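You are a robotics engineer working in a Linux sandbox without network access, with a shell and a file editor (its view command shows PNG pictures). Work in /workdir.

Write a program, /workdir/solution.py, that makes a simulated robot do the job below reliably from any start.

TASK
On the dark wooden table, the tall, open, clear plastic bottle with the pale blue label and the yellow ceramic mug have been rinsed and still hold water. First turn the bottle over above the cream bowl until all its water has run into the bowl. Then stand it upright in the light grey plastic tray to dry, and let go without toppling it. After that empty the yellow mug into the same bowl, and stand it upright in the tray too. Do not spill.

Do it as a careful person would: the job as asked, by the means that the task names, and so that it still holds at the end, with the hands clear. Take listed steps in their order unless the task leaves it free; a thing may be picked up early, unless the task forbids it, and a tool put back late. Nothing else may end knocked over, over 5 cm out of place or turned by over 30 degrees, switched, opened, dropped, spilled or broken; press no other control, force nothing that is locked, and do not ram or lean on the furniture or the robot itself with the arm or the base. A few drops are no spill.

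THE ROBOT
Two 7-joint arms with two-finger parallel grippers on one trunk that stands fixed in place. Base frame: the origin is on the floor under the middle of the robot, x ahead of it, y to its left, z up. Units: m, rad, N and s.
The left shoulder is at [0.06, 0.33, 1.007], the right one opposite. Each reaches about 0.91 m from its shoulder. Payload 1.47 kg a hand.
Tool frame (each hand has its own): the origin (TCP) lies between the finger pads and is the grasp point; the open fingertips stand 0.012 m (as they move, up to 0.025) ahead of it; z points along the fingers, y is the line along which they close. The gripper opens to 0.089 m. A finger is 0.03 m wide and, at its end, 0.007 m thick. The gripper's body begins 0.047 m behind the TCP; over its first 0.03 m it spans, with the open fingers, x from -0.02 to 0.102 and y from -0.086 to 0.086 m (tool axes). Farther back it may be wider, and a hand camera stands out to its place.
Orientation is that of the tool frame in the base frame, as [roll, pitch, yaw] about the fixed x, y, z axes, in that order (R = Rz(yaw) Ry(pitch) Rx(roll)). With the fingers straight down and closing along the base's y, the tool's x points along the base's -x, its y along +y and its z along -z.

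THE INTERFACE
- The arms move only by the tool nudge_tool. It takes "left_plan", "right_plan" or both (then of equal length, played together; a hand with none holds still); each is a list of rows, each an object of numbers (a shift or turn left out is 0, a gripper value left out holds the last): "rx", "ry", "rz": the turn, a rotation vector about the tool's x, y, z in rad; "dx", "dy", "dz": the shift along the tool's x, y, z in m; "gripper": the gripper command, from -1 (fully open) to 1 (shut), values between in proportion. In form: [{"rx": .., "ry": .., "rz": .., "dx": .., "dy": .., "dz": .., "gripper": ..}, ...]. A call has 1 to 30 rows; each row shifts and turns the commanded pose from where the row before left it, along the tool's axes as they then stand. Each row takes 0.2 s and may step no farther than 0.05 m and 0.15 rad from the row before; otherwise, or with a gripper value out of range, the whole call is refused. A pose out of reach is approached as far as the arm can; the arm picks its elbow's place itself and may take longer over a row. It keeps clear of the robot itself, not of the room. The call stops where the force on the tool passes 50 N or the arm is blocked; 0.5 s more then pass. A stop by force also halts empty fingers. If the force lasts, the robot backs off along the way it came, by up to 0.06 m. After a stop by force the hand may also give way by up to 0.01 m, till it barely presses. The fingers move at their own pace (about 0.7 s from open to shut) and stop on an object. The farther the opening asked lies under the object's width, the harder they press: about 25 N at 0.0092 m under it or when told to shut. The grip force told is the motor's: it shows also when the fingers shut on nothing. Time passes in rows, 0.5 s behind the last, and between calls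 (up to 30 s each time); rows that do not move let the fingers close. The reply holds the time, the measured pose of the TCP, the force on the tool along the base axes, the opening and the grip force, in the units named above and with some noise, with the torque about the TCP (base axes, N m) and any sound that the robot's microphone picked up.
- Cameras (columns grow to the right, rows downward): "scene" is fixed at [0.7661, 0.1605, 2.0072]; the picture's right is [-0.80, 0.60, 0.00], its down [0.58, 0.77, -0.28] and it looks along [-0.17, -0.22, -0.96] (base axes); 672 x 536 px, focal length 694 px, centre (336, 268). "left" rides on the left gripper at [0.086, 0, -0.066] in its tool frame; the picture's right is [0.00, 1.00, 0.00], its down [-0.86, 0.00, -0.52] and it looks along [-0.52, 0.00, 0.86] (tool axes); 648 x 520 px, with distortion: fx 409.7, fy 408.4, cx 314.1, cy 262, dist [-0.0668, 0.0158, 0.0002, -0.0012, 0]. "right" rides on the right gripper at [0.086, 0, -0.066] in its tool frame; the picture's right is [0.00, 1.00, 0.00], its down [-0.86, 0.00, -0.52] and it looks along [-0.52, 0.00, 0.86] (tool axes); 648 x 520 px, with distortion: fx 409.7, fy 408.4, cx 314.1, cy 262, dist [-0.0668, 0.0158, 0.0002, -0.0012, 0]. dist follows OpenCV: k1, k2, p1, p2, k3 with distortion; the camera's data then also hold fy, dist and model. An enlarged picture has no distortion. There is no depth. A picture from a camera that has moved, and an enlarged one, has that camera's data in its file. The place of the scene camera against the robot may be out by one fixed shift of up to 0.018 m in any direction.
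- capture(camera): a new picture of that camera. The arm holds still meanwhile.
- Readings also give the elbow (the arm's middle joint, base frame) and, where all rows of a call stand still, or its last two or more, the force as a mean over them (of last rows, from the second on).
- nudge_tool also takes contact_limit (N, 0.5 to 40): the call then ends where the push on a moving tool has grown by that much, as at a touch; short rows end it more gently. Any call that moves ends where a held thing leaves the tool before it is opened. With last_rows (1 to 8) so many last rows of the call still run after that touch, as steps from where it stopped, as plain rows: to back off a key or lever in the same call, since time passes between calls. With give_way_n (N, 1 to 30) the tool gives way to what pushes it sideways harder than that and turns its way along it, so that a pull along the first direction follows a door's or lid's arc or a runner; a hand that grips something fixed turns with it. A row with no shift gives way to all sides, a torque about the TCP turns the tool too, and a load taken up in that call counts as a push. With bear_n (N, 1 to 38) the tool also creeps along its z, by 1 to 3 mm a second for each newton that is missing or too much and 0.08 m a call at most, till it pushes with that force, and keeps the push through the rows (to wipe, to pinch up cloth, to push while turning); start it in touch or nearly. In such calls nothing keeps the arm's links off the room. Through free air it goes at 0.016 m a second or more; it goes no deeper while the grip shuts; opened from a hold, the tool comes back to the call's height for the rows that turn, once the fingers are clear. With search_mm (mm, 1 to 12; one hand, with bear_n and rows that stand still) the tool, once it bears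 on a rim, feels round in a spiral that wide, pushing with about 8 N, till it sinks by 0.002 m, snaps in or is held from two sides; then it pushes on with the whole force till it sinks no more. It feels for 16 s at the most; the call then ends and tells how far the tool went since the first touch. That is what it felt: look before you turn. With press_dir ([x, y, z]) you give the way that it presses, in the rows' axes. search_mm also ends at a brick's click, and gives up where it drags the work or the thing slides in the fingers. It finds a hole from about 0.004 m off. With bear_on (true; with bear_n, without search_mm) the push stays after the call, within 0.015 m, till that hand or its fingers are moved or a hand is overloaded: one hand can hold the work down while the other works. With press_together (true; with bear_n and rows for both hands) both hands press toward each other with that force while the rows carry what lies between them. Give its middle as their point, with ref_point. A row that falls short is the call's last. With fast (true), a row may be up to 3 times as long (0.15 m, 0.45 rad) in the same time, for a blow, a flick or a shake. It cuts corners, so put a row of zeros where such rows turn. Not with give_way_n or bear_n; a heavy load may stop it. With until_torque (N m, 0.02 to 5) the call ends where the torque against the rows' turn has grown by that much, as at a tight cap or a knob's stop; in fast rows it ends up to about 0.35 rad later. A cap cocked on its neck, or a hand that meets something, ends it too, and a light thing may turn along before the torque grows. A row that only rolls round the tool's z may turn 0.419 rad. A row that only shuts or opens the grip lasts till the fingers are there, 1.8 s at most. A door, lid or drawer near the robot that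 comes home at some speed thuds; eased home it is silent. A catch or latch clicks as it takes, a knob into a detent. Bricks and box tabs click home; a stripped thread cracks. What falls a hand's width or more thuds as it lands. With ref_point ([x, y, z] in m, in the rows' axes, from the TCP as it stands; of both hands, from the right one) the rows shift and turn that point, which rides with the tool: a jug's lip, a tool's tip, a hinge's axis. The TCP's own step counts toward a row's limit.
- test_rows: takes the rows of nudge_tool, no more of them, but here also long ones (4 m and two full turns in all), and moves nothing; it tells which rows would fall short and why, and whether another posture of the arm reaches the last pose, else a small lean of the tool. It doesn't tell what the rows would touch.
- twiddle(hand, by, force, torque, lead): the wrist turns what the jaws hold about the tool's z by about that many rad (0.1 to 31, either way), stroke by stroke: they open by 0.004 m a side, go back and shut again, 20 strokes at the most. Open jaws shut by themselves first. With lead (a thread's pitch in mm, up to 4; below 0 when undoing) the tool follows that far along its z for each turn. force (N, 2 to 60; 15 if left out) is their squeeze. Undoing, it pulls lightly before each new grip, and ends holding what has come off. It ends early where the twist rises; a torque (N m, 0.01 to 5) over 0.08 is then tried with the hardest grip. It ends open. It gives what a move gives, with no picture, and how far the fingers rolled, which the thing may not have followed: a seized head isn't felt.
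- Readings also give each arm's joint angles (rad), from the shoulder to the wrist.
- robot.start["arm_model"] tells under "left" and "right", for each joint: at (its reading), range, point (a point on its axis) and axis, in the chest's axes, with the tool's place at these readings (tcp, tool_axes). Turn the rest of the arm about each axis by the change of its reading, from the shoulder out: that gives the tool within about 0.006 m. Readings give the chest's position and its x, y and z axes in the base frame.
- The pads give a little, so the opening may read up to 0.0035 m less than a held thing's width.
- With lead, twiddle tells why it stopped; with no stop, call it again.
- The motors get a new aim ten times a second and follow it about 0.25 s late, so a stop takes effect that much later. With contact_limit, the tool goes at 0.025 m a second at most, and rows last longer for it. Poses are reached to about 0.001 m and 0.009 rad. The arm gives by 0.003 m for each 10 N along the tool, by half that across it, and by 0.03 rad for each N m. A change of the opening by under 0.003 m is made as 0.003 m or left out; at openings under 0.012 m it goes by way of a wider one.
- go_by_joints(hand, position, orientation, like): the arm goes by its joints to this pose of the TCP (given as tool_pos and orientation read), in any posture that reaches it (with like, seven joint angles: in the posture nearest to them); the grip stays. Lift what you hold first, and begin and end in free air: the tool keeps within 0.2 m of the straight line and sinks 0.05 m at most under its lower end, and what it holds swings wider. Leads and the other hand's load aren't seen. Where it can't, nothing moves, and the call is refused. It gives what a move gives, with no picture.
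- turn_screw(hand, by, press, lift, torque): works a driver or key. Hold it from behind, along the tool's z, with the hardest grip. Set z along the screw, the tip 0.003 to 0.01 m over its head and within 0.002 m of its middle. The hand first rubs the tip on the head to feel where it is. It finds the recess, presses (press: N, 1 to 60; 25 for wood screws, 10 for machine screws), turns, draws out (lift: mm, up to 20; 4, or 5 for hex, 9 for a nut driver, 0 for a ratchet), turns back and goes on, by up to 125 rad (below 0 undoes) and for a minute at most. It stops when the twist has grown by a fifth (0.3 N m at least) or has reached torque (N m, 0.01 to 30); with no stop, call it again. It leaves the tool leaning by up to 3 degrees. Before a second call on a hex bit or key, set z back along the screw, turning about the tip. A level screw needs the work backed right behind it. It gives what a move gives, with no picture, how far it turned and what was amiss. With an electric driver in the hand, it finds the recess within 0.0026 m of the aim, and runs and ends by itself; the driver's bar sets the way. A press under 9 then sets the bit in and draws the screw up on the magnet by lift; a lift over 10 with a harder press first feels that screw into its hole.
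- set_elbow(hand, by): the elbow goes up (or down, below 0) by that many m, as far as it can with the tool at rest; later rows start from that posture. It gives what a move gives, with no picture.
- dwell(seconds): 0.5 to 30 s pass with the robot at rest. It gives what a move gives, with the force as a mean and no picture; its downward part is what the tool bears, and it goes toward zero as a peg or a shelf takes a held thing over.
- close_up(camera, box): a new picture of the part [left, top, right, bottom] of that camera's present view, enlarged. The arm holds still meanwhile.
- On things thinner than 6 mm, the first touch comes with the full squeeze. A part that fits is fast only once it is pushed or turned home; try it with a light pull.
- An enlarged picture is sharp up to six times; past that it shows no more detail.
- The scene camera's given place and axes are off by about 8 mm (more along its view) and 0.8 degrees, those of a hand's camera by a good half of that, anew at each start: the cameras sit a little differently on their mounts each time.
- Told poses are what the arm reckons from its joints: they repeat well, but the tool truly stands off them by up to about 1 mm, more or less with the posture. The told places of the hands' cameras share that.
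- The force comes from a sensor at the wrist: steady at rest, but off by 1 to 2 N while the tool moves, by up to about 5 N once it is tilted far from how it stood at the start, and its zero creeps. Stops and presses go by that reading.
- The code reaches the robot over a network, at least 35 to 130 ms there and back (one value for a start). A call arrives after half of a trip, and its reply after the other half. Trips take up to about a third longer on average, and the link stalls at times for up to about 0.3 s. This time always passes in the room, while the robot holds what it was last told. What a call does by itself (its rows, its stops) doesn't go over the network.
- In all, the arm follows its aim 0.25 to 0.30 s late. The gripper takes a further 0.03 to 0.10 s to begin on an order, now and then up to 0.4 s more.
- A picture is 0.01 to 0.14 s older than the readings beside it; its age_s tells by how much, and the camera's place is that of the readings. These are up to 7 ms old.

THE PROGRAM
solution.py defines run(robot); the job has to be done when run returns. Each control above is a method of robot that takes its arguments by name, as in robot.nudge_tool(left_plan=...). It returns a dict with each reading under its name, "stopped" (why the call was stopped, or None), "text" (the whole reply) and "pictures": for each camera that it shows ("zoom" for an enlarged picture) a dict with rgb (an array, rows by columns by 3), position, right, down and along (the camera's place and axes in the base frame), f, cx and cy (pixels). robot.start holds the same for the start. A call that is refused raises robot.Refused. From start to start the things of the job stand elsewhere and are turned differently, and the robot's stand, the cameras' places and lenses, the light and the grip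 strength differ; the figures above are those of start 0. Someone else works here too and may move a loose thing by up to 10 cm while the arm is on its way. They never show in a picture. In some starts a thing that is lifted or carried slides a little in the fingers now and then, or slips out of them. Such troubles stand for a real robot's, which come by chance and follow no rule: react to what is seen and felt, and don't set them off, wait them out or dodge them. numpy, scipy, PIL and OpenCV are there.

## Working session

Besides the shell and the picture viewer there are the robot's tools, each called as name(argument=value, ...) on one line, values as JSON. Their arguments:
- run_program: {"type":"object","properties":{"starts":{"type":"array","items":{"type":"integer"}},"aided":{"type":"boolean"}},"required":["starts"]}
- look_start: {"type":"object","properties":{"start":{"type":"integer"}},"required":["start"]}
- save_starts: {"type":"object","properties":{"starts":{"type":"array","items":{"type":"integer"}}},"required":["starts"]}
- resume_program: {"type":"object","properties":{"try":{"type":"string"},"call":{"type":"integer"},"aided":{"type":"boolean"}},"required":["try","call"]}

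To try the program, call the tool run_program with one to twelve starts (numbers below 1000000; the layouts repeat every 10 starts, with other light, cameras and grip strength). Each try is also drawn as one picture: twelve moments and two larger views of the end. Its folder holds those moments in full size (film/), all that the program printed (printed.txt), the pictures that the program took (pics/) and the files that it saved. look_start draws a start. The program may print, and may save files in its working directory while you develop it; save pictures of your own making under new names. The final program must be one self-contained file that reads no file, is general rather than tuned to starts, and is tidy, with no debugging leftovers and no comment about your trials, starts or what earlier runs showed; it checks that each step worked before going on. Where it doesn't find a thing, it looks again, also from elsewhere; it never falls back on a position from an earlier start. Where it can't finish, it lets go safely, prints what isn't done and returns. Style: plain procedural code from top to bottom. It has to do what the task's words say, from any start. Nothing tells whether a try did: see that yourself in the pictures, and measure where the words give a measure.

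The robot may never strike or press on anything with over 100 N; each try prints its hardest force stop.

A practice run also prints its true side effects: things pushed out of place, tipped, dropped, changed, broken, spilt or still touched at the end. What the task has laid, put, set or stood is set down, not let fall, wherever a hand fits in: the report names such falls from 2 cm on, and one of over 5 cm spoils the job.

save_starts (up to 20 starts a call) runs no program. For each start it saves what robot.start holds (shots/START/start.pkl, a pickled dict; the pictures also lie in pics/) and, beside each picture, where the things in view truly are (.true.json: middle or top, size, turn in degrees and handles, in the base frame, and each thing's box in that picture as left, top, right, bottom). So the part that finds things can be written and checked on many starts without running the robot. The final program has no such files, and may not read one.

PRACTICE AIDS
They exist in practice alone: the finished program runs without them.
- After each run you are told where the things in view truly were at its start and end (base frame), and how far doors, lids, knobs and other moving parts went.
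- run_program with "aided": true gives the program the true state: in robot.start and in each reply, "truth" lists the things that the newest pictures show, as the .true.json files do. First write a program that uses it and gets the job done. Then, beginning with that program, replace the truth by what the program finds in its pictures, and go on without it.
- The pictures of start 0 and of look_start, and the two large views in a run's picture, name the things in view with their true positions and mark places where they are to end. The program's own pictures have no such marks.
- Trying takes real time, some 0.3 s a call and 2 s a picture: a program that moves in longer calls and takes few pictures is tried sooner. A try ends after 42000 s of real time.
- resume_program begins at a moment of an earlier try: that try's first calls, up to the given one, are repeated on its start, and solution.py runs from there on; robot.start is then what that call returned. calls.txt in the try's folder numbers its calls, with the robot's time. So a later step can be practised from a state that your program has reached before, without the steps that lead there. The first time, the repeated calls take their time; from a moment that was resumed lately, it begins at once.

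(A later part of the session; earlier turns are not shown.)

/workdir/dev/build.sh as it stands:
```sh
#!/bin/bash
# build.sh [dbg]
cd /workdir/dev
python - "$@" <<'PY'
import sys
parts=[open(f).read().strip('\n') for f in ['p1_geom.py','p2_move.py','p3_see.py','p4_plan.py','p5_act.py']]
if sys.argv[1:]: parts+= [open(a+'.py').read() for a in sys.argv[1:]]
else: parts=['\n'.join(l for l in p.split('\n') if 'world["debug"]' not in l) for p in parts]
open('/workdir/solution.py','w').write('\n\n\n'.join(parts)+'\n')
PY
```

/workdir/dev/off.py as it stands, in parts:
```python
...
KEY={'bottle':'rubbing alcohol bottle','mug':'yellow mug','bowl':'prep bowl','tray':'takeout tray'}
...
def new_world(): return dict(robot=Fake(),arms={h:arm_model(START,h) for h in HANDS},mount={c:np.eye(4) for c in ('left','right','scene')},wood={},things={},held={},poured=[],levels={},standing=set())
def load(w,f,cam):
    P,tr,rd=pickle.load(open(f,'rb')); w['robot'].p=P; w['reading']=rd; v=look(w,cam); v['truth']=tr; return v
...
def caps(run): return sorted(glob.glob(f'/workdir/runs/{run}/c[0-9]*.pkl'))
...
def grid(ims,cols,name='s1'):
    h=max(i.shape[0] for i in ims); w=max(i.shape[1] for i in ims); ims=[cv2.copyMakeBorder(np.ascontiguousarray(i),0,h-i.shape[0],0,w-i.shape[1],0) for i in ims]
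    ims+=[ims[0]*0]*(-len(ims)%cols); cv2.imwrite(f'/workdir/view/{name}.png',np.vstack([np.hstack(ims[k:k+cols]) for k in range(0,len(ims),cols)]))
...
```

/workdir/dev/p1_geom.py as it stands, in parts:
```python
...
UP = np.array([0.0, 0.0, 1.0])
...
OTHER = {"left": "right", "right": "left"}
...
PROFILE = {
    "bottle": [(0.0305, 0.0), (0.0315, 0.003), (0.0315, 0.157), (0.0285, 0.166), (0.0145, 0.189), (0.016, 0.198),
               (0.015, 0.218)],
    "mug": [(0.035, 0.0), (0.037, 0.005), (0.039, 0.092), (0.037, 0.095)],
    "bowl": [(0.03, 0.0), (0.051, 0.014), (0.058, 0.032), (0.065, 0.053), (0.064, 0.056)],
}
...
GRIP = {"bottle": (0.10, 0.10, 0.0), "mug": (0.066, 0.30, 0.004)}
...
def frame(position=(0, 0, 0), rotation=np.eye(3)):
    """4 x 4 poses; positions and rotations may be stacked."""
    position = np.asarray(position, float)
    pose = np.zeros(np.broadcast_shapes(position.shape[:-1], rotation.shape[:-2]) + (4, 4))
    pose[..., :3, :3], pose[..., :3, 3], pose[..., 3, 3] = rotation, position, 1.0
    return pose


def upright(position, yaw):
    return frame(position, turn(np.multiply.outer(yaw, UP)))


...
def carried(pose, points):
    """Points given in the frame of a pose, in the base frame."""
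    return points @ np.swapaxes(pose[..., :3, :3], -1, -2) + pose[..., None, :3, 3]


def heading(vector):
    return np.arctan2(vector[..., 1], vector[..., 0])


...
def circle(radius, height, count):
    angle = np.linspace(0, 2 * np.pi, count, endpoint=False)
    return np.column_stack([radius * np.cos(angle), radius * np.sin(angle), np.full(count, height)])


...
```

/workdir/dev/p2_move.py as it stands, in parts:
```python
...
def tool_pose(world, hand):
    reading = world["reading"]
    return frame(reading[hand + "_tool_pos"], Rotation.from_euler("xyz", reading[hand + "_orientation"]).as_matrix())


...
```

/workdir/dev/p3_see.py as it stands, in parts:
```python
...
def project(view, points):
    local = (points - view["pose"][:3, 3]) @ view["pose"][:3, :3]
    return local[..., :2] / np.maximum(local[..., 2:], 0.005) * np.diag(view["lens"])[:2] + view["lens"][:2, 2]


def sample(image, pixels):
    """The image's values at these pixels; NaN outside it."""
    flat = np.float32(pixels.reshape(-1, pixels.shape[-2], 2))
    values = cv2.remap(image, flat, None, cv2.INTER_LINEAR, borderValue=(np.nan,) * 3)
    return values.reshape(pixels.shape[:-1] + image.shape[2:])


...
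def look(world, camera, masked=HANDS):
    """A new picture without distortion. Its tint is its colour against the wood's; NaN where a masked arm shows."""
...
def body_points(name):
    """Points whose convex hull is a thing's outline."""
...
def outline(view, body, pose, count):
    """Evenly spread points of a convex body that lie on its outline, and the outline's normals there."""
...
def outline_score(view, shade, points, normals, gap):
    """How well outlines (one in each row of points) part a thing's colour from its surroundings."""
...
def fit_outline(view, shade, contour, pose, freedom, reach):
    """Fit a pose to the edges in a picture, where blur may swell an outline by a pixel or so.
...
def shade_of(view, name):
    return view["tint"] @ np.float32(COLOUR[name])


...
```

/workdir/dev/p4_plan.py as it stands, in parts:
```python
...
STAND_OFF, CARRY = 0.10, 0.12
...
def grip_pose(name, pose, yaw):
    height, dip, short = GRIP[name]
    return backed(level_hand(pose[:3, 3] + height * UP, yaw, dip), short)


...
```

resume_program(try="018_start9", call=124, aided=true)

```text
start 9: the program ran to its end; ended at 198 s after 4 calls; force stops 0; side effects: tea mug is still touched; picture: runs/022_start9/film.png
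truly, at the start (base frame, m): rubbing alcohol bottle middle [0.782, 0.212, 1.059], turned 72.0 degrees; prep bowl middle [0.808, -0.234, 0.978], turned 122.0 degrees; takeout tray middle [0.589, 0.212, 0.967], turned -79.0 degrees; yellow mug middle [0.62, -0.189, 0.998], turned -90.0 degrees
truly, at the end (base frame, m): rubbing alcohol bottle middle [0.594, 0.262, 1.063], turned 87.0 degrees; prep bowl middle [0.808, -0.234, 0.978], turned 122.0 degrees; takeout tray middle [0.589, 0.212, 0.967], turned -79.0 degrees; yellow mug middle [0.656, -0.025, 1.029], turned -96.0 degrees; white rag middle [0.845, 0.049, 0.959], its own corners [[0.71, 0.117, 0.951], [0.807, -0.077, 0.951], [0.977, -0.002, 0.95], [0.907, 0.164, 0.951]], 74% lying open; peroxide bottle middle [0.951, -0.001, 1.063], turned -90.0 degrees; peroxide bottle cap middle [0.952, -0.001, 1.17], turned -90.0 degrees; spray starch bottle middle [1.02, -0.1, 1.085], turned 125.0 degrees; rubbing alcohol bottle cap middle [0.82, 0.33, 0.958], turned -90.0 degrees; coin middle [1.03, -0.19, 0.951], turned -90.0 degrees; iron heat dial middle [0.7, 0.496, 1.063], turned to 0.0 degrees (shut 0.0, open 270.0)
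truly, parts that move: iron heat dial turns from 0 (shut) to 270 (open) degrees: 0 at the start, 0 to 0 on the way, 0 at the end
192.4 [0.676, -0.1043, 1.0432] 0.0775  [([0.676, -0.125, 0.998], 0, -96.0)]
194.8 [0.6566, -0.0058, 1.0433] 0.0775  [([0.656, -0.027, 0.998], 0, -96.0)]
196.5 [0.6565, -0.004, 1.0746] 0.0775  [([0.656, -0.025, 1.029], 0, -96.0)]
198.1 [0.6566, -0.004, 1.0744] 0.0775  [([0.656, -0.025, 1.029], 0, -96.0)]
```

```bash
cd /workdir/dev; ./build.sh
cat > t41.py <<'E'
# cache own-camera pictures of held vessels, with the true offset in the hand where known
from off import *
D=[]
for run in sorted(glob.glob('/workdir/runs/0[12][0-9]_start*')):
    for f in caps(run.split('/')[-1]):
        if 'scene' in f: continue
        P,tr,rd,st=pickle.load(open(f,'rb')); cam=f.split('_')[-1][:-4]
        if cam not in (st['held'] or {}) or st['hold'] is None: continue
        n=st['held'][cam]; w=new_world(); w.update({k:v for k,v in st.items() if v is not None}); w['robot'].p=P; w['reading']=rd
        v=look(w,cam,masked=[OTHER[cam]]); T=tool_pose(w,cam)
        nominal=np.linalg.inv(grip_pose(n,np.eye(4),0.0))
        hold=nominal@upright([0,0,0],heading((np.linalg.inv(nominal)@w['hold'])[:3,0]))
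        t=[t for t in tr or [] if t['name']==KEY[n]]; off=None
        if t:
            c=carried(T@hold,np.array([[0.0195*(n=='mug'),0,PROFILE[n][-1][1]/2]]))[0]; d=(np.array(t[0]['centre'])-c)@T[:3,:3]
            off=np.linalg.lstsq(np.array([-hold[:3,2],UP]).T,d,rcond=None)[0]*1000
        elif run.split('/')[-1][:3] in('012','013'): off=np.zeros(2)
        D.append(dict(f=f[14:],name=n,view={k:v[k] for k in('rgb','tint','lens','pose')},tool=T,hold=hold,off=off))
pickle.dump(D,open('/tmp/held.pkl','wb'))
for n in GRIP:
    a=np.array([d['off'] for d in D if d['name']==n and d['off'] is not None]); print(n,sum(d['name']==n for d in D),len(a),'slid:',sorted(np.round(a[np.abs(a).max(1)>7]).astype(int).tolist()))
E
python t41.py
cat > t42.py <<'E'
from off import *
D=pickle.load(open('/tmp/held.pkl','rb'))
S=sorted([d for d in D if d['name']=='bottle' and d['off'] is not None and d['off'][0]>9],key=lambda d:d['off'][0])
ims=[]
for d in [S[i] for i in np.linspace(0,len(S)-1,6).astype(int)]:
    im=d['view']['rgb'][...,::-1].copy(); V=d['tool']@frame(np.array([-d['hold'][:3,2],UP]).T@d['off']/1000)@d['hold']
    for u in project(d['view'],carried(V,circle(0.018,0.197,40))): cv2.circle(im,(int(u[0]),int(u[1])),2,(255,0,255),-1)
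    cv2.putText(im,str(d['off'].round()),(5,500),0,1,(0,255,255),2); ims.append(cv2.resize(im,(420,337)))
grid(ims,3)
E
python t42.py
```

```text
bash:  7986 Killed                     python t41.py
Traceback (most recent call last):
  File "/workdir/dev/t42.py", line 2, in <module>
    D=pickle.load(open('/tmp/held.pkl','rb'))
EOFError: Ran out of input
```

View /workdir/view/s1.png

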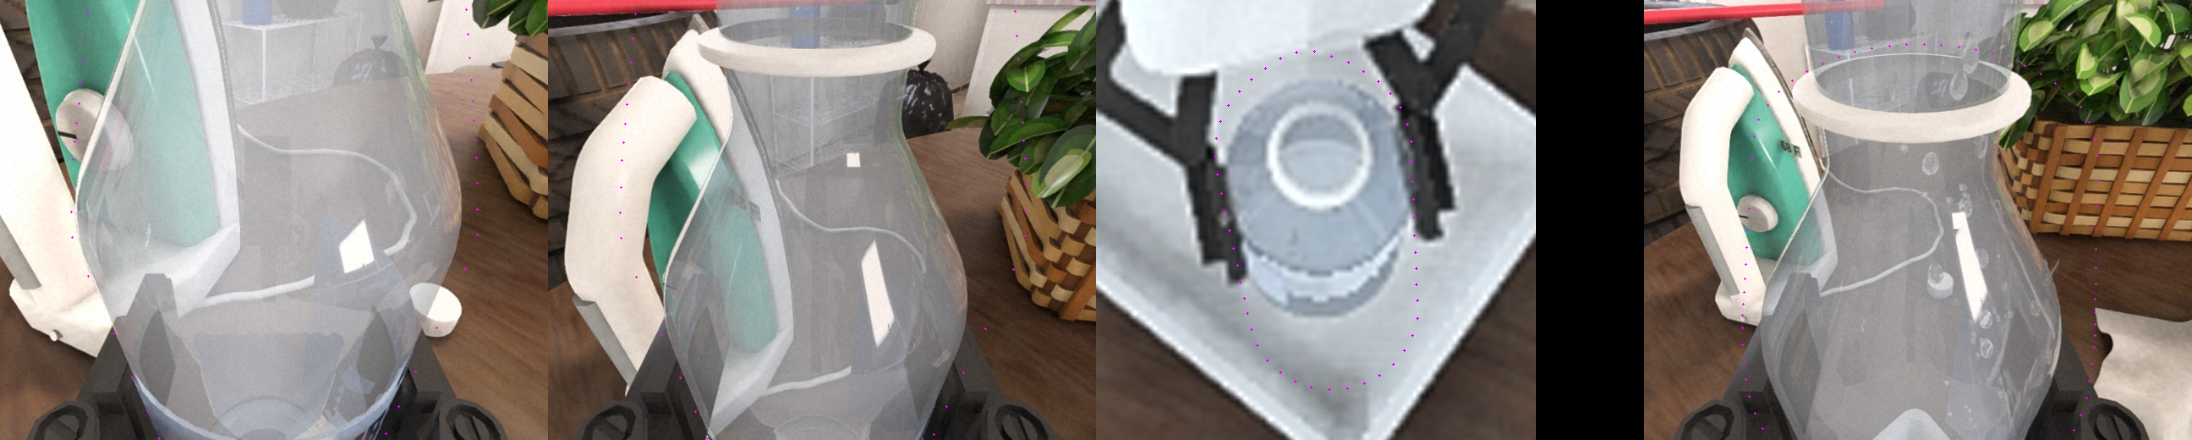

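```bash
cd /workdir/dev; rm -f /tmp/held.pkl; mkdir -p /tmp/held; python - <<'E'
s=open('t41.py').read()
s=s.replace("D.append(dict(f=f[14:],name=n,view={k:v[k] for k in('rgb','tint','lens','pose')},tool=T,hold=hold,off=off))","pickle.dump({k:v[k] for k in('rgb','tint','lens','pose')},open(f'/tmp/held/{len(D)}.pkl','wb')); D.append(dict(f=f[14:],name=n,i=len(D),tool=T,hold=hold,off=off))")
open('t41.py','w').write(s)
s=open('t42.py').read()
s=s.replace("    im=d['view']","    d['view']=pickle.load(open(f\"/tmp/held/{d['i']}.pkl\",'rb')); im=d['view']")
open('t42.py','w').write(s)
E
df -h /tmp | tail -1; python t41.py && python t42.py
```

```text
/dev/vda        252G  8.1G   74G  10% /
bottle 256 256 slid: [[3, -15], [4, -15], [8, -3], [8, -3], [9, -6], [9, -3], [21, 0], [22, -2], [22, -2], [22, -2], [22, -2], [22, -2], [22, -2], [22, -1], [22, -1], [22, -1], [22, -1], [22, -1], [22, -1], [22, -1], [22, 0], [23, -2], [23, -2], [23, -1], [23, -1], [23, -1], [26, -2], [26, -2], [27, -3], [46, -1], [46, -1], [46, -1], [46, -1], [47, -2], [47, -1], [48, -1], [89, -2], [105, -2], [105, -2], [105, -2], [105, -2], [105, -2], [105, -1]]
mug 155 155 slid: [[15, 3], [15, 3], [15, 3], [15, 3], [15, 4], [16, 2], [16, 3], [16, 3], [16, 3], [16, 3], [16, 3], [16, 4], [17, 1], [17, 1], [17, 2], [24, 0], [24, 0], [29, 1], [31, 2], [32, 2], [32, 3]]
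```

View /workdir/view/s1.png

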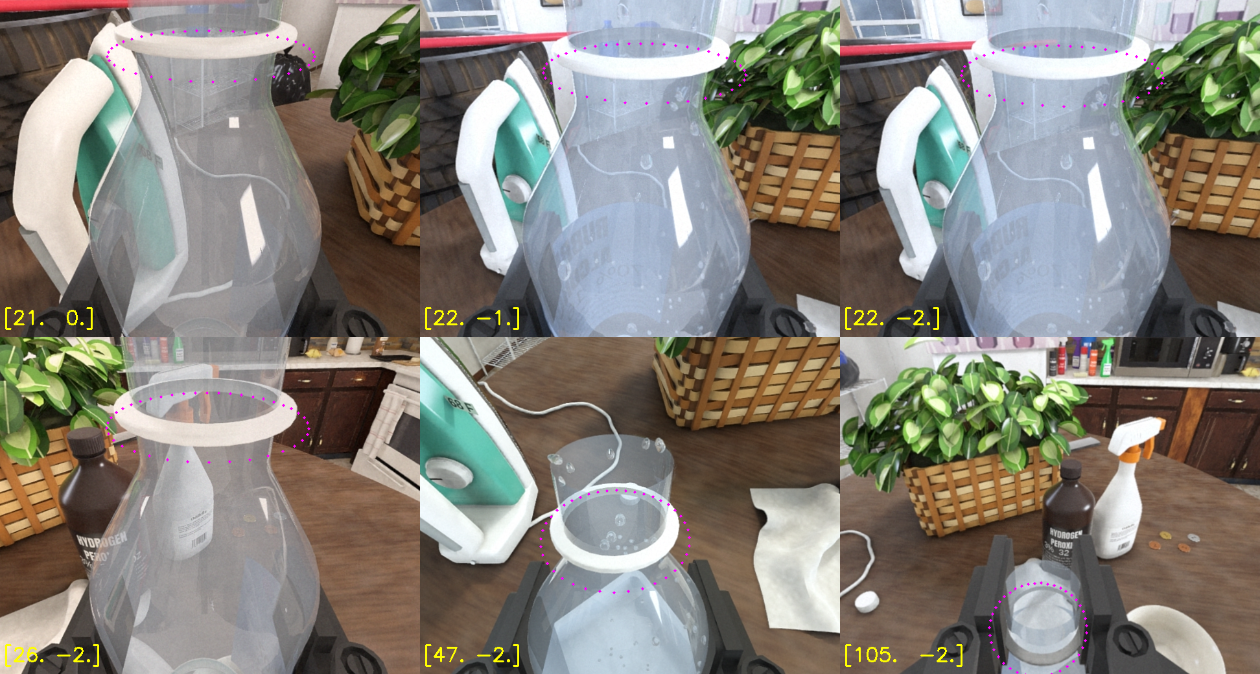

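```bash
cd /workdir/dev; cat > t43.py <<'E'
from off import *
NECK_RING=(0.016,0.2)
def bottle_slide(view,tool,hold):
    shifts=np.mgrid[-70:-9,-16:7:2].reshape(2,-1).T@[hold[:3,2],UP]*0.001
    band=carried(hold,circle(*NECK_RING,60)); band=band[np.argsort(band[:,2])[:25]]
    below,on,above=(sample(view["tint"].mean(2),project(view,carried(tool,band+side*hold[:3,2]+shifts[:,None]))) for side in(-G,0,G))
    scores=np.percentile(np.nan_to_num(on-np.maximum(below,above)),PCT,axis=1)
    return shifts[scores.argmax()],scores.max()
D=[d for d in pickle.load(open('/tmp/held.pkl','rb')) if d['name']=='bottle' and d['off'][0]<80]
R={}
for d in D:
    v=pickle.load(open(f"/tmp/held/{d['i']}.pkl",'rb'))
    for G in(0.002,0.0025,0.003):
        for PCT in(10,25):
            s,sc=bottle_slide(v,d['tool'],d['hold']); e=np.linalg.lstsq(np.array([-d['hold'][:3,2],UP]).T,s,rcond=None)[0]*1000-d['off']
            R.setdefault((G,PCT),[]).append((d['off'][0],sc,*e))
np.set_printoptions(precision=3)
for k,a in R.items():
    a=np.array(a); p=a[:,0]>15
    print(k,'slid score',np.percentile(a[p,1],[0,10,50]),'other',np.percentile(a[~p,1],[50,90,99,100]),'err sag',a[p,2].min().round(),a[p,2].max().round(),'dz',a[p,3].min().round(),a[p,3].max().round())
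E
python t43.py
cat > t44.py <<'E'
from off import *
def mug_slide(view,tool,hold,two):
    body,shade,ways=carried(hold,body_points("mug")),np.minimum(shade_of(view,"mug"),0.6),np.array([hold[:3,2],UP])
    guesses=[]
    for sunk in np.arange(-0.04,0.021,0.002):
        pose=tool@frame(sunk*ways[0]); points,normals=outline(view,body,pose,150)
        guesses.append((outline_score(view,shade,carried(pose,points),normals,0.001),pose))
    guess=max(guesses,key=lambda e:e[0])[1]
    pose,in_view,agreement=fit_outline(view,shade,lambda pose:outline(view,body,pose,200),guess,np.hstack([0.01*ways,0*ways])[:1+two],0.003)
    return (np.linalg.inv(tool)@pose)[:3,3],in_view,agreement
D=[d for d in pickle.load(open('/tmp/held.pkl','rb')) if d['name']=='mug']
R={}
for d in D:
    v=pickle.load(open(f"/tmp/held/{d['i']}.pkl",'rb'))
    for two in(0,1):
      for dz in(0,0.008):
        hold=frame(dz*UP)@d['hold']
        s,iv,ag=mug_slide(v,d['tool'],hold,two); e=np.linalg.lstsq(np.array([-d['hold'][:3,2],UP]).T,s+dz*UP,rcond=None)[0]*1000-d['off']
        R.setdefault((two,dz),[]).append((d['off'][0],iv,ag,*e))
np.set_printoptions(precision=2)
for k,a in R.items():
    a=np.array(a); print(k,'view',a[:,1].min().round(2),'agree',np.percentile(a[:,2],[0,2,10,50]),'sag err',np.percentile(a[:,3],[0,2,10,50,90,98,100]).round(1),'dz',np.percentile(a[:,4],[0,2,50,98,100]).round(1))
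E
python t44.py
```

```text
(0.002, 10) slid score [-0.001  0.     0.004] other [0.    0.    0.    0.019] err sag -37.0 2.0 dz -15.0 8.0
(0.002, 25) slid score [0.    0.    0.071] other [0.    0.    0.069 0.102] err sag -35.0 24.0 dz -15.0 8.0
(0.0025, 10) slid score [0.   0.   0.03] other [0.    0.    0.007 0.01 ] err sag -38.0 3.0 dz -15.0 9.0
(0.0025, 25) slid score [0.    0.    0.143] other [0.    0.003 0.076 0.092] err sag -36.0 24.0 dz -15.0 7.0
(0.003, 10) slid score [0.    0.    0.087] other [0.    0.    0.    0.023] err sag -38.0 0.0 dz -15.0 8.0
(0.003, 25) slid score [0.    0.002 0.144] other [0.    0.002 0.083 0.1  ] err sag -34.0 2.0 dz -15.0 8.0
(0, 0) view 0.56 agree [0.35 0.49 0.65 0.76] sag err [-8.4 -6.6 -5.7 -4.  -2.8 -1.5 -0.4] dz [-4.9 -4.1 -0.9  0.   0.9]
(0, 0.008) view 0.65 agree [0.29 0.32 0.35 0.48] sag err [-3.7 -2.3 -0.9  0.6  1.9  2.5  3.6] dz [3.1 3.9 7.1 8.  8.9]
(1, 0) view 0.53 agree [0.56 0.62 0.71 0.85] sag err [-10.3  -5.4  -4.5  -3.4  -2.2  -1.    1.2] dz [-3.9 -2.6 -0.   3.3  4.9]
(1, 0.008) view 0.59 agree [0.43 0.49 0.58 0.76] sag err [-5.6 -4.9 -4.3 -2.5  1.1  2.1  4.3] dz [-3.7 -2.4  1.8  8.5  9.7]
```

```bash
cd /workdir/dev; cat > t43.py <<'E'
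from off import *
NECK_RING=(0.016,0.2)
def bottle_slide(view,tool,hold):
    shifts=np.mgrid[-70:-9,-16:7:2].reshape(2,-1).T@[hold[:3,2],UP]*0.001
    band=carried(hold,circle(*NECK_RING,90)); band=band[np.argsort(band[:,2])[:N]]
    light=view["tint"]@np.float32(Wt)
    below,on,above=(sample(light,project(view,carried(tool,band+side*hold[:3,2]+shifts[:,None]))) for side in(-G,0,G))
    scores=np.percentile(np.nan_to_num(on-np.maximum(below,above)),PCT,axis=1)
    return shifts[scores.argmax()],scores.max()
D=[d for d in pickle.load(open('/tmp/held.pkl','rb')) if d['name']=='bottle' and d['off'][0]<80]
R={}; Wt=[1/3]*3
for d in D:
    v=pickle.load(open(f"/tmp/held/{d['i']}.pkl",'rb'))
    for G in(0.003,0.004):
      for N in(24,32):
        for PCT in(10,30):
            s,sc=bottle_slide(v,d['tool'],d['hold']); e=np.linalg.lstsq(np.array([-d['hold'][:3,2],UP]).T,s,rcond=None)[0]*1000-d['off']
            R.setdefault((G,N,PCT),[]).append((d['off'][0],sc,*e))
np.set_printoptions(precision=3)
for k,a in R.items():
    a=np.array(a); p=a[:,0]>15
    print(k,'slid score',np.percentile(a[p,1],[0,10,20,50]),'other',np.percentile(a[~p,1],[50,90,99,100]),'bad',(np.abs(a[p,2])>5).sum())
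a=np.array(R[0.003,24,30])
for d,r in zip(D,a):
    if r[0]>15 and (r[1]<0.1 or abs(r[2])>4): print(d['f'],d['i'],r.round(2))
E
python t43.py
```

```text
(0.003, 24, 10) slid score [0.    0.    0.049 0.204] other [0.    0.003 0.044 0.114] bad 4
(0.003, 24, 30) slid score [0.024 0.029 0.111 0.259] other [0.002 0.089 0.196 0.237] bad 4
(0.003, 32, 10) slid score [0.    0.    0.035 0.112] other [0.    0.    0.018 0.039] bad 7
(0.003, 32, 30) slid score [0.    0.003 0.092 0.212] other [0.    0.038 0.126 0.158] bad 5
(0.004, 24, 10) slid score [0.    0.019 0.046 0.216] other [0.    0.003 0.03  0.044] bad 1
(0.004, 24, 30) slid score [0.103 0.166 0.22  0.268] other [0.004 0.022 0.141 0.19 ] bad 1
(0.004, 32, 10) slid score [0.    0.    0.004 0.129] other [0.    0.    0.02  0.045] bad 5
(0.004, 32, 30) slid score [0.013 0.032 0.079 0.235] other [0.    0.01  0.089 0.115] bad 3
014_start2/c054_left.pkl 195 [ 22.07   0.25  -4.07 -12.65]
021_start3/c044_right.pkl 378 [ 45.86   0.13 -33.86   6.62]
021_start3/c054_right.pkl 379 [46.41  0.03 -9.41 -4.94]
021_start3/c056_right.pkl 380 [46.33  0.02 -7.33 -2.62]
021_start3/c066_right.pkl 381 [46.13  0.03  2.87  6.92]
021_start3/c070_right.pkl 382 [47.8   0.02 -7.8  -0.68]
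021_start3/c082_right.pkl 383 [46.87  0.04  0.13  3.83]
021_start3/c090_right.pkl 384 [46.51  0.04  2.49  5.32]
```

```bash
cd /workdir/dev; cat > t45.py <<'E'
from off import *
NECK_RING=(0.016,0.2)
def slide_seen(view,name,tool,hold):
    if name=="bottle":
        body=np.vstack([circle(RR+0.0015*np.cos(a),RZ+TH*np.sin(a),48) for a in(-1.5,-0.7,0,0.7,1.5)]); shade=view["tint"].mean(2); sags=np.arange(0.012,0.07,0.001)
    else: body,shade,sags=body_points(name),np.minimum(shade_of(view,name),0.6),np.arange(-0.02,0.045,0.002)
    body,ways,guesses=carried(hold,body),np.array([-hold[:3,2],UP]),[]
    depths=np.outer(np.arange(-0.016,0.007,0.002),UP)
    for sunk in tool@frame(np.outer(sags,ways[0])):
        points,normals=outline(view,body,sunk,100)
        scores=outline_score(view,shade,carried(sunk,points+depths[:,None]),normals,0.0007)
        guesses.append((scores.max(),sunk@frame(depths[scores.argmax()])))
    sc,guess=max(guesses,key=lambda e:e[0])
    pose,in_view,agreement=fit_outline(view,shade,lambda pose:outline(view,body,pose,200),guess,np.hstack([0.01*ways,0*ways]),0.001)
    return (np.linalg.inv(tool)@pose)[:3,3],in_view,agreement,sc
D=[d for d in pickle.load(open('/tmp/held.pkl','rb')) if d['off'][0]<80]
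np.set_printoptions(precision=2)
def go(name,dz=0,sub=1):
    R=[]
    for k,d in enumerate([d for d in D if d['name']==name]):
        if d['off'][0]<7 and k%sub: continue
        v=pickle.load(open(f"/tmp/held/{d['i']}.pkl",'rb'))
        s,iv,ag,sc=slide_seen(v,name,d['tool'],frame(dz*UP)@d['hold']); e=np.linalg.lstsq(np.array([-d['hold'][:3,2],UP]).T,s+dz*UP,rcond=None)[0]*1000-d['off']
        R.append((d['off'][0],iv,ag,sc,*e))
    return np.array(R)
if __name__=='__main__':
  for RR,RZ,TH in((0.015,0.2,0.0015),(0.0155,0.2,0.0015),(0.0145,0.2,0.0015)):
    a=go('bottle',sub=1 if RR==0.015 else 5); p=a[:,0]>15
    print(RR,'slid agree',np.percentile(a[p,2],[0,10,50]),'score',np.percentile(a[p,3],[0,10,50]),'other agree',np.percentile(a[~p,2],[50,90,99,100]),'score',np.percentile(a[~p,3],[50,90,99,100]),'err',np.percentile(a[p,4],[0,10,50,90,100]).round(),np.percentile(a[p,5],[0,50,100]).round())
  for dz in(0,0.008):
    a=go('mug',dz); print('mug',dz,'view',a[:,1].min().round(2),'agree',np.percentile(a[:,2],[0,2,10,50]),'sag err',np.percentile(a[:,4],[0,2,10,50,90,98,100]).round(1),'dz',np.percentile(a[:,5],[0,2,50,98,100]).round(1))
E
python t45.py
```

```text
0.015 slid agree [0.41 0.43 0.56] score [0.18 0.19 0.23] other agree [0.26 0.47 0.6  0.72] score [0.08 0.11 0.15 0.17] err [-4. -3. -0.  1.  4.] [-15.   2.   8.]
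0.0155 slid agree [0.41 0.51 0.57] score [0.17 0.18 0.22] other agree [0.24 0.46 0.64 0.68] score [0.08 0.11 0.15 0.15] err [-4. -3.  0.  2.  5.] [-13.   4.   9.]
0.0145 slid agree [0.4  0.42 0.57] score [0.16 0.18 0.23] other agree [0.26 0.45 0.62 0.62] score [0.08 0.11 0.16 0.17] err [-4. -4. -0.  1.  2.] [-16.   1.   6.]
mug 0 view 0.59 agree [0.59 0.65 0.71 0.85] sag err [-5.9 -5.2 -4.4 -3.4 -2.1  0.1  3.4] dz [-3.9 -2.7  0.1  5.9  7. ]
mug 0.008 view 0.59 agree [0.55 0.6  0.7  0.85] sag err [-5.9 -5.2 -4.4 -3.4 -1.8  1.4  1.7] dz [-3.9 -2.5  0.1  8.6  9.6]
```

```bash
cd /workdir/dev; cat > t43.py <<'E'
from off import *
NECK_RING=(0.016,0.2)
def bottle_slide(view,tool,hold):
    shifts=np.mgrid[-70:-9,-16:7:2].reshape(2,-1).T@[hold[:3,2],UP]*0.001
    band=carried(hold,circle(RR,NECK_RING[1],90)); band=carried(tool,band[np.argsort(band[:,2])[:N]]+shifts[:,None])
    light=view["tint"].mean(2)
    above,on,below=(sample(light,project(view,band+side*view["pose"][:3,1])) for side in(-G,0,G))
    st=np.nan_to_num(on-np.maximum(below,above))
    scores=np.percentile(st,PCT,axis=1) if PCT else np.clip(st,-0.2,0.15).mean(1)
    return shifts[scores.argmax()],scores.max()
D=[d for d in pickle.load(open('/tmp/held.pkl','rb')) if d['name']=='bottle' and d['off'][0]<80]
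R={}
for d in D:
    v=pickle.load(open(f"/tmp/held/{d['i']}.pkl",'rb'))
    for RR in(0.015,0.016):
     for G in(0.003,0.004):
      for N in(26,34):
        for PCT in(0,20):
            s,sc=bottle_slide(v,d['tool'],d['hold']); e=np.linalg.lstsq(np.array([-d['hold'][:3,2],UP]).T,s,rcond=None)[0]*1000-d['off']
            R.setdefault((RR,G,N,PCT),[]).append((d['off'][0],sc,*e))
np.set_printoptions(precision=3)
for k,a in R.items():
    a=np.array(a); p=a[:,0]>15
    print(k,'slid',np.percentile(a[p,1],[0,10,50]),'other',np.percentile(a[~p,1],[90,99,100]),'err',np.abs(a[p,2]).max().round())
E
python t43.py
```

```text
(0.015, 0.003, 26, 0) slid [0.111 0.123 0.15 ] other [0.097 0.128 0.136] err 6.0
(0.015, 0.003, 26, 20) slid [0.11 0.15 0.25] other [0.047 0.13  0.148] err 4.0
(0.015, 0.003, 34, 0) slid [0.079 0.1   0.141] other [0.073 0.111 0.114] err 34.0
(0.015, 0.003, 34, 20) slid [0.    0.019 0.208] other [0.015 0.067 0.082] err 35.0
(0.015, 0.004, 26, 0) slid [0.134 0.14  0.15 ] other [0.089 0.131 0.142] err 7.0
(0.015, 0.004, 26, 20) slid [0.196 0.229 0.272] other [0.033 0.142 0.188] err 6.0
(0.015, 0.004, 34, 0) slid [0.109 0.117 0.145] other [0.068 0.119 0.125] err 7.0
(0.015, 0.004, 34, 20) slid [0.036 0.08  0.232] other [0.011 0.088 0.124] err 9.0
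(0.016, 0.003, 26, 0) slid [0.101 0.118 0.146] other [0.086 0.12  0.129] err 4.0
(0.016, 0.003, 26, 20) slid [0.05  0.066 0.229] other [0.028 0.086 0.147] err 4.0
(0.016, 0.003, 34, 0) slid [0.077 0.099 0.134] other [0.065 0.11  0.119] err 7.0
(0.016, 0.003, 34, 20) slid [0.   0.01 0.15] other [0.012 0.064 0.111] err 34.0
(0.016, 0.004, 26, 0) slid [0.126 0.134 0.148] other [0.081 0.129 0.14 ] err 3.0
(0.016, 0.004, 26, 20) slid [0.176 0.215 0.258] other [0.02  0.138 0.17 ] err 5.0
(0.016, 0.004, 34, 0) slid [0.097 0.108 0.137] other [0.064 0.112 0.116] err 7.0
(0.016, 0.004, 34, 20) slid [0.004 0.035 0.173] other [0.01  0.07  0.096] err 4.0
```

```bash
cd /workdir/dev; cat > t43.py <<'E'
from off import *
NECK_RING=(0.015,0.2)
def bottle_slide(view,tool,hold):
    shifts=np.mgrid[-70:-9,-16:7:2].reshape(2,-1).T@[hold[:3,2],UP]*0.001
    band=carried(hold,circle(*NECK_RING,90)); band=carried(tool,band[np.argsort(band[:,2])[:N]]+shifts[:,None])
    light=np.array([sample(view["tint"].mean(2),project(view,band+side*view["pose"][:3,1])) for side in(-G,G,-H,H)])
    scores=np.percentile(np.nan_to_num(light[2:].min(0)-light[:2].max(0)),PCT,axis=1)
    return shifts[scores.argmax()],scores.max()
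D=[d for d in pickle.load(open('/tmp/held.pkl','rb')) if d['name']=='bottle' and d['off'][0]<80]
R={}; G=0.004
for d in D:
    v=pickle.load(open(f"/tmp/held/{d['i']}.pkl",'rb'))
    for H in(0.0005,0.0008):
      for N in(24,28):
        for PCT in(20,35):
            s,sc=bottle_slide(v,d['tool'],d['hold']); e=np.linalg.lstsq(np.array([-d['hold'][:3,2],UP]).T,s,rcond=None)[0]*1000-d['off']
            R.setdefault((H,N,PCT),[]).append((d['off'][0],sc,*e))
np.set_printoptions(precision=3)
for k,a in R.items():
    a=np.array(a); p=a[:,0]>15
    print(k,'slid',np.percentile(a[p,1],[0,10,50]),'other',np.percentile(a[~p,1],[90,99,100]),'err',np.abs(a[p,2]).max().round())
a=np.array(R[0.0008,28,35])
for d,r in zip(D,a):
    if r[0]<15 and r[1]>0.09: print(d['f'],r.round(2))
E
python t43.py
```

```text
(0.0005, 24, 20) slid [0.161 0.203 0.259] other [0.009 0.041 0.049] err 5.0
(0.0005, 24, 35) slid [0.201 0.25  0.286] other [0.021 0.066 0.078] err 5.0
(0.0005, 28, 20) slid [0.093 0.198 0.245] other [0.006 0.025 0.036] err 6.0
(0.0005, 28, 35) slid [0.198 0.241 0.285] other [0.017 0.062 0.076] err 6.0
(0.0008, 24, 20) slid [0.052 0.189 0.242] other [0.007 0.024 0.035] err 4.0
(0.0008, 24, 35) slid [0.187 0.215 0.266] other [0.014 0.048 0.055] err 4.0
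(0.0008, 28, 20) slid [0.053 0.183 0.224] other [0.003 0.012 0.019] err 6.0
(0.0008, 28, 35) slid [0.192 0.205 0.261] other [0.01  0.039 0.041] err 6.0
```

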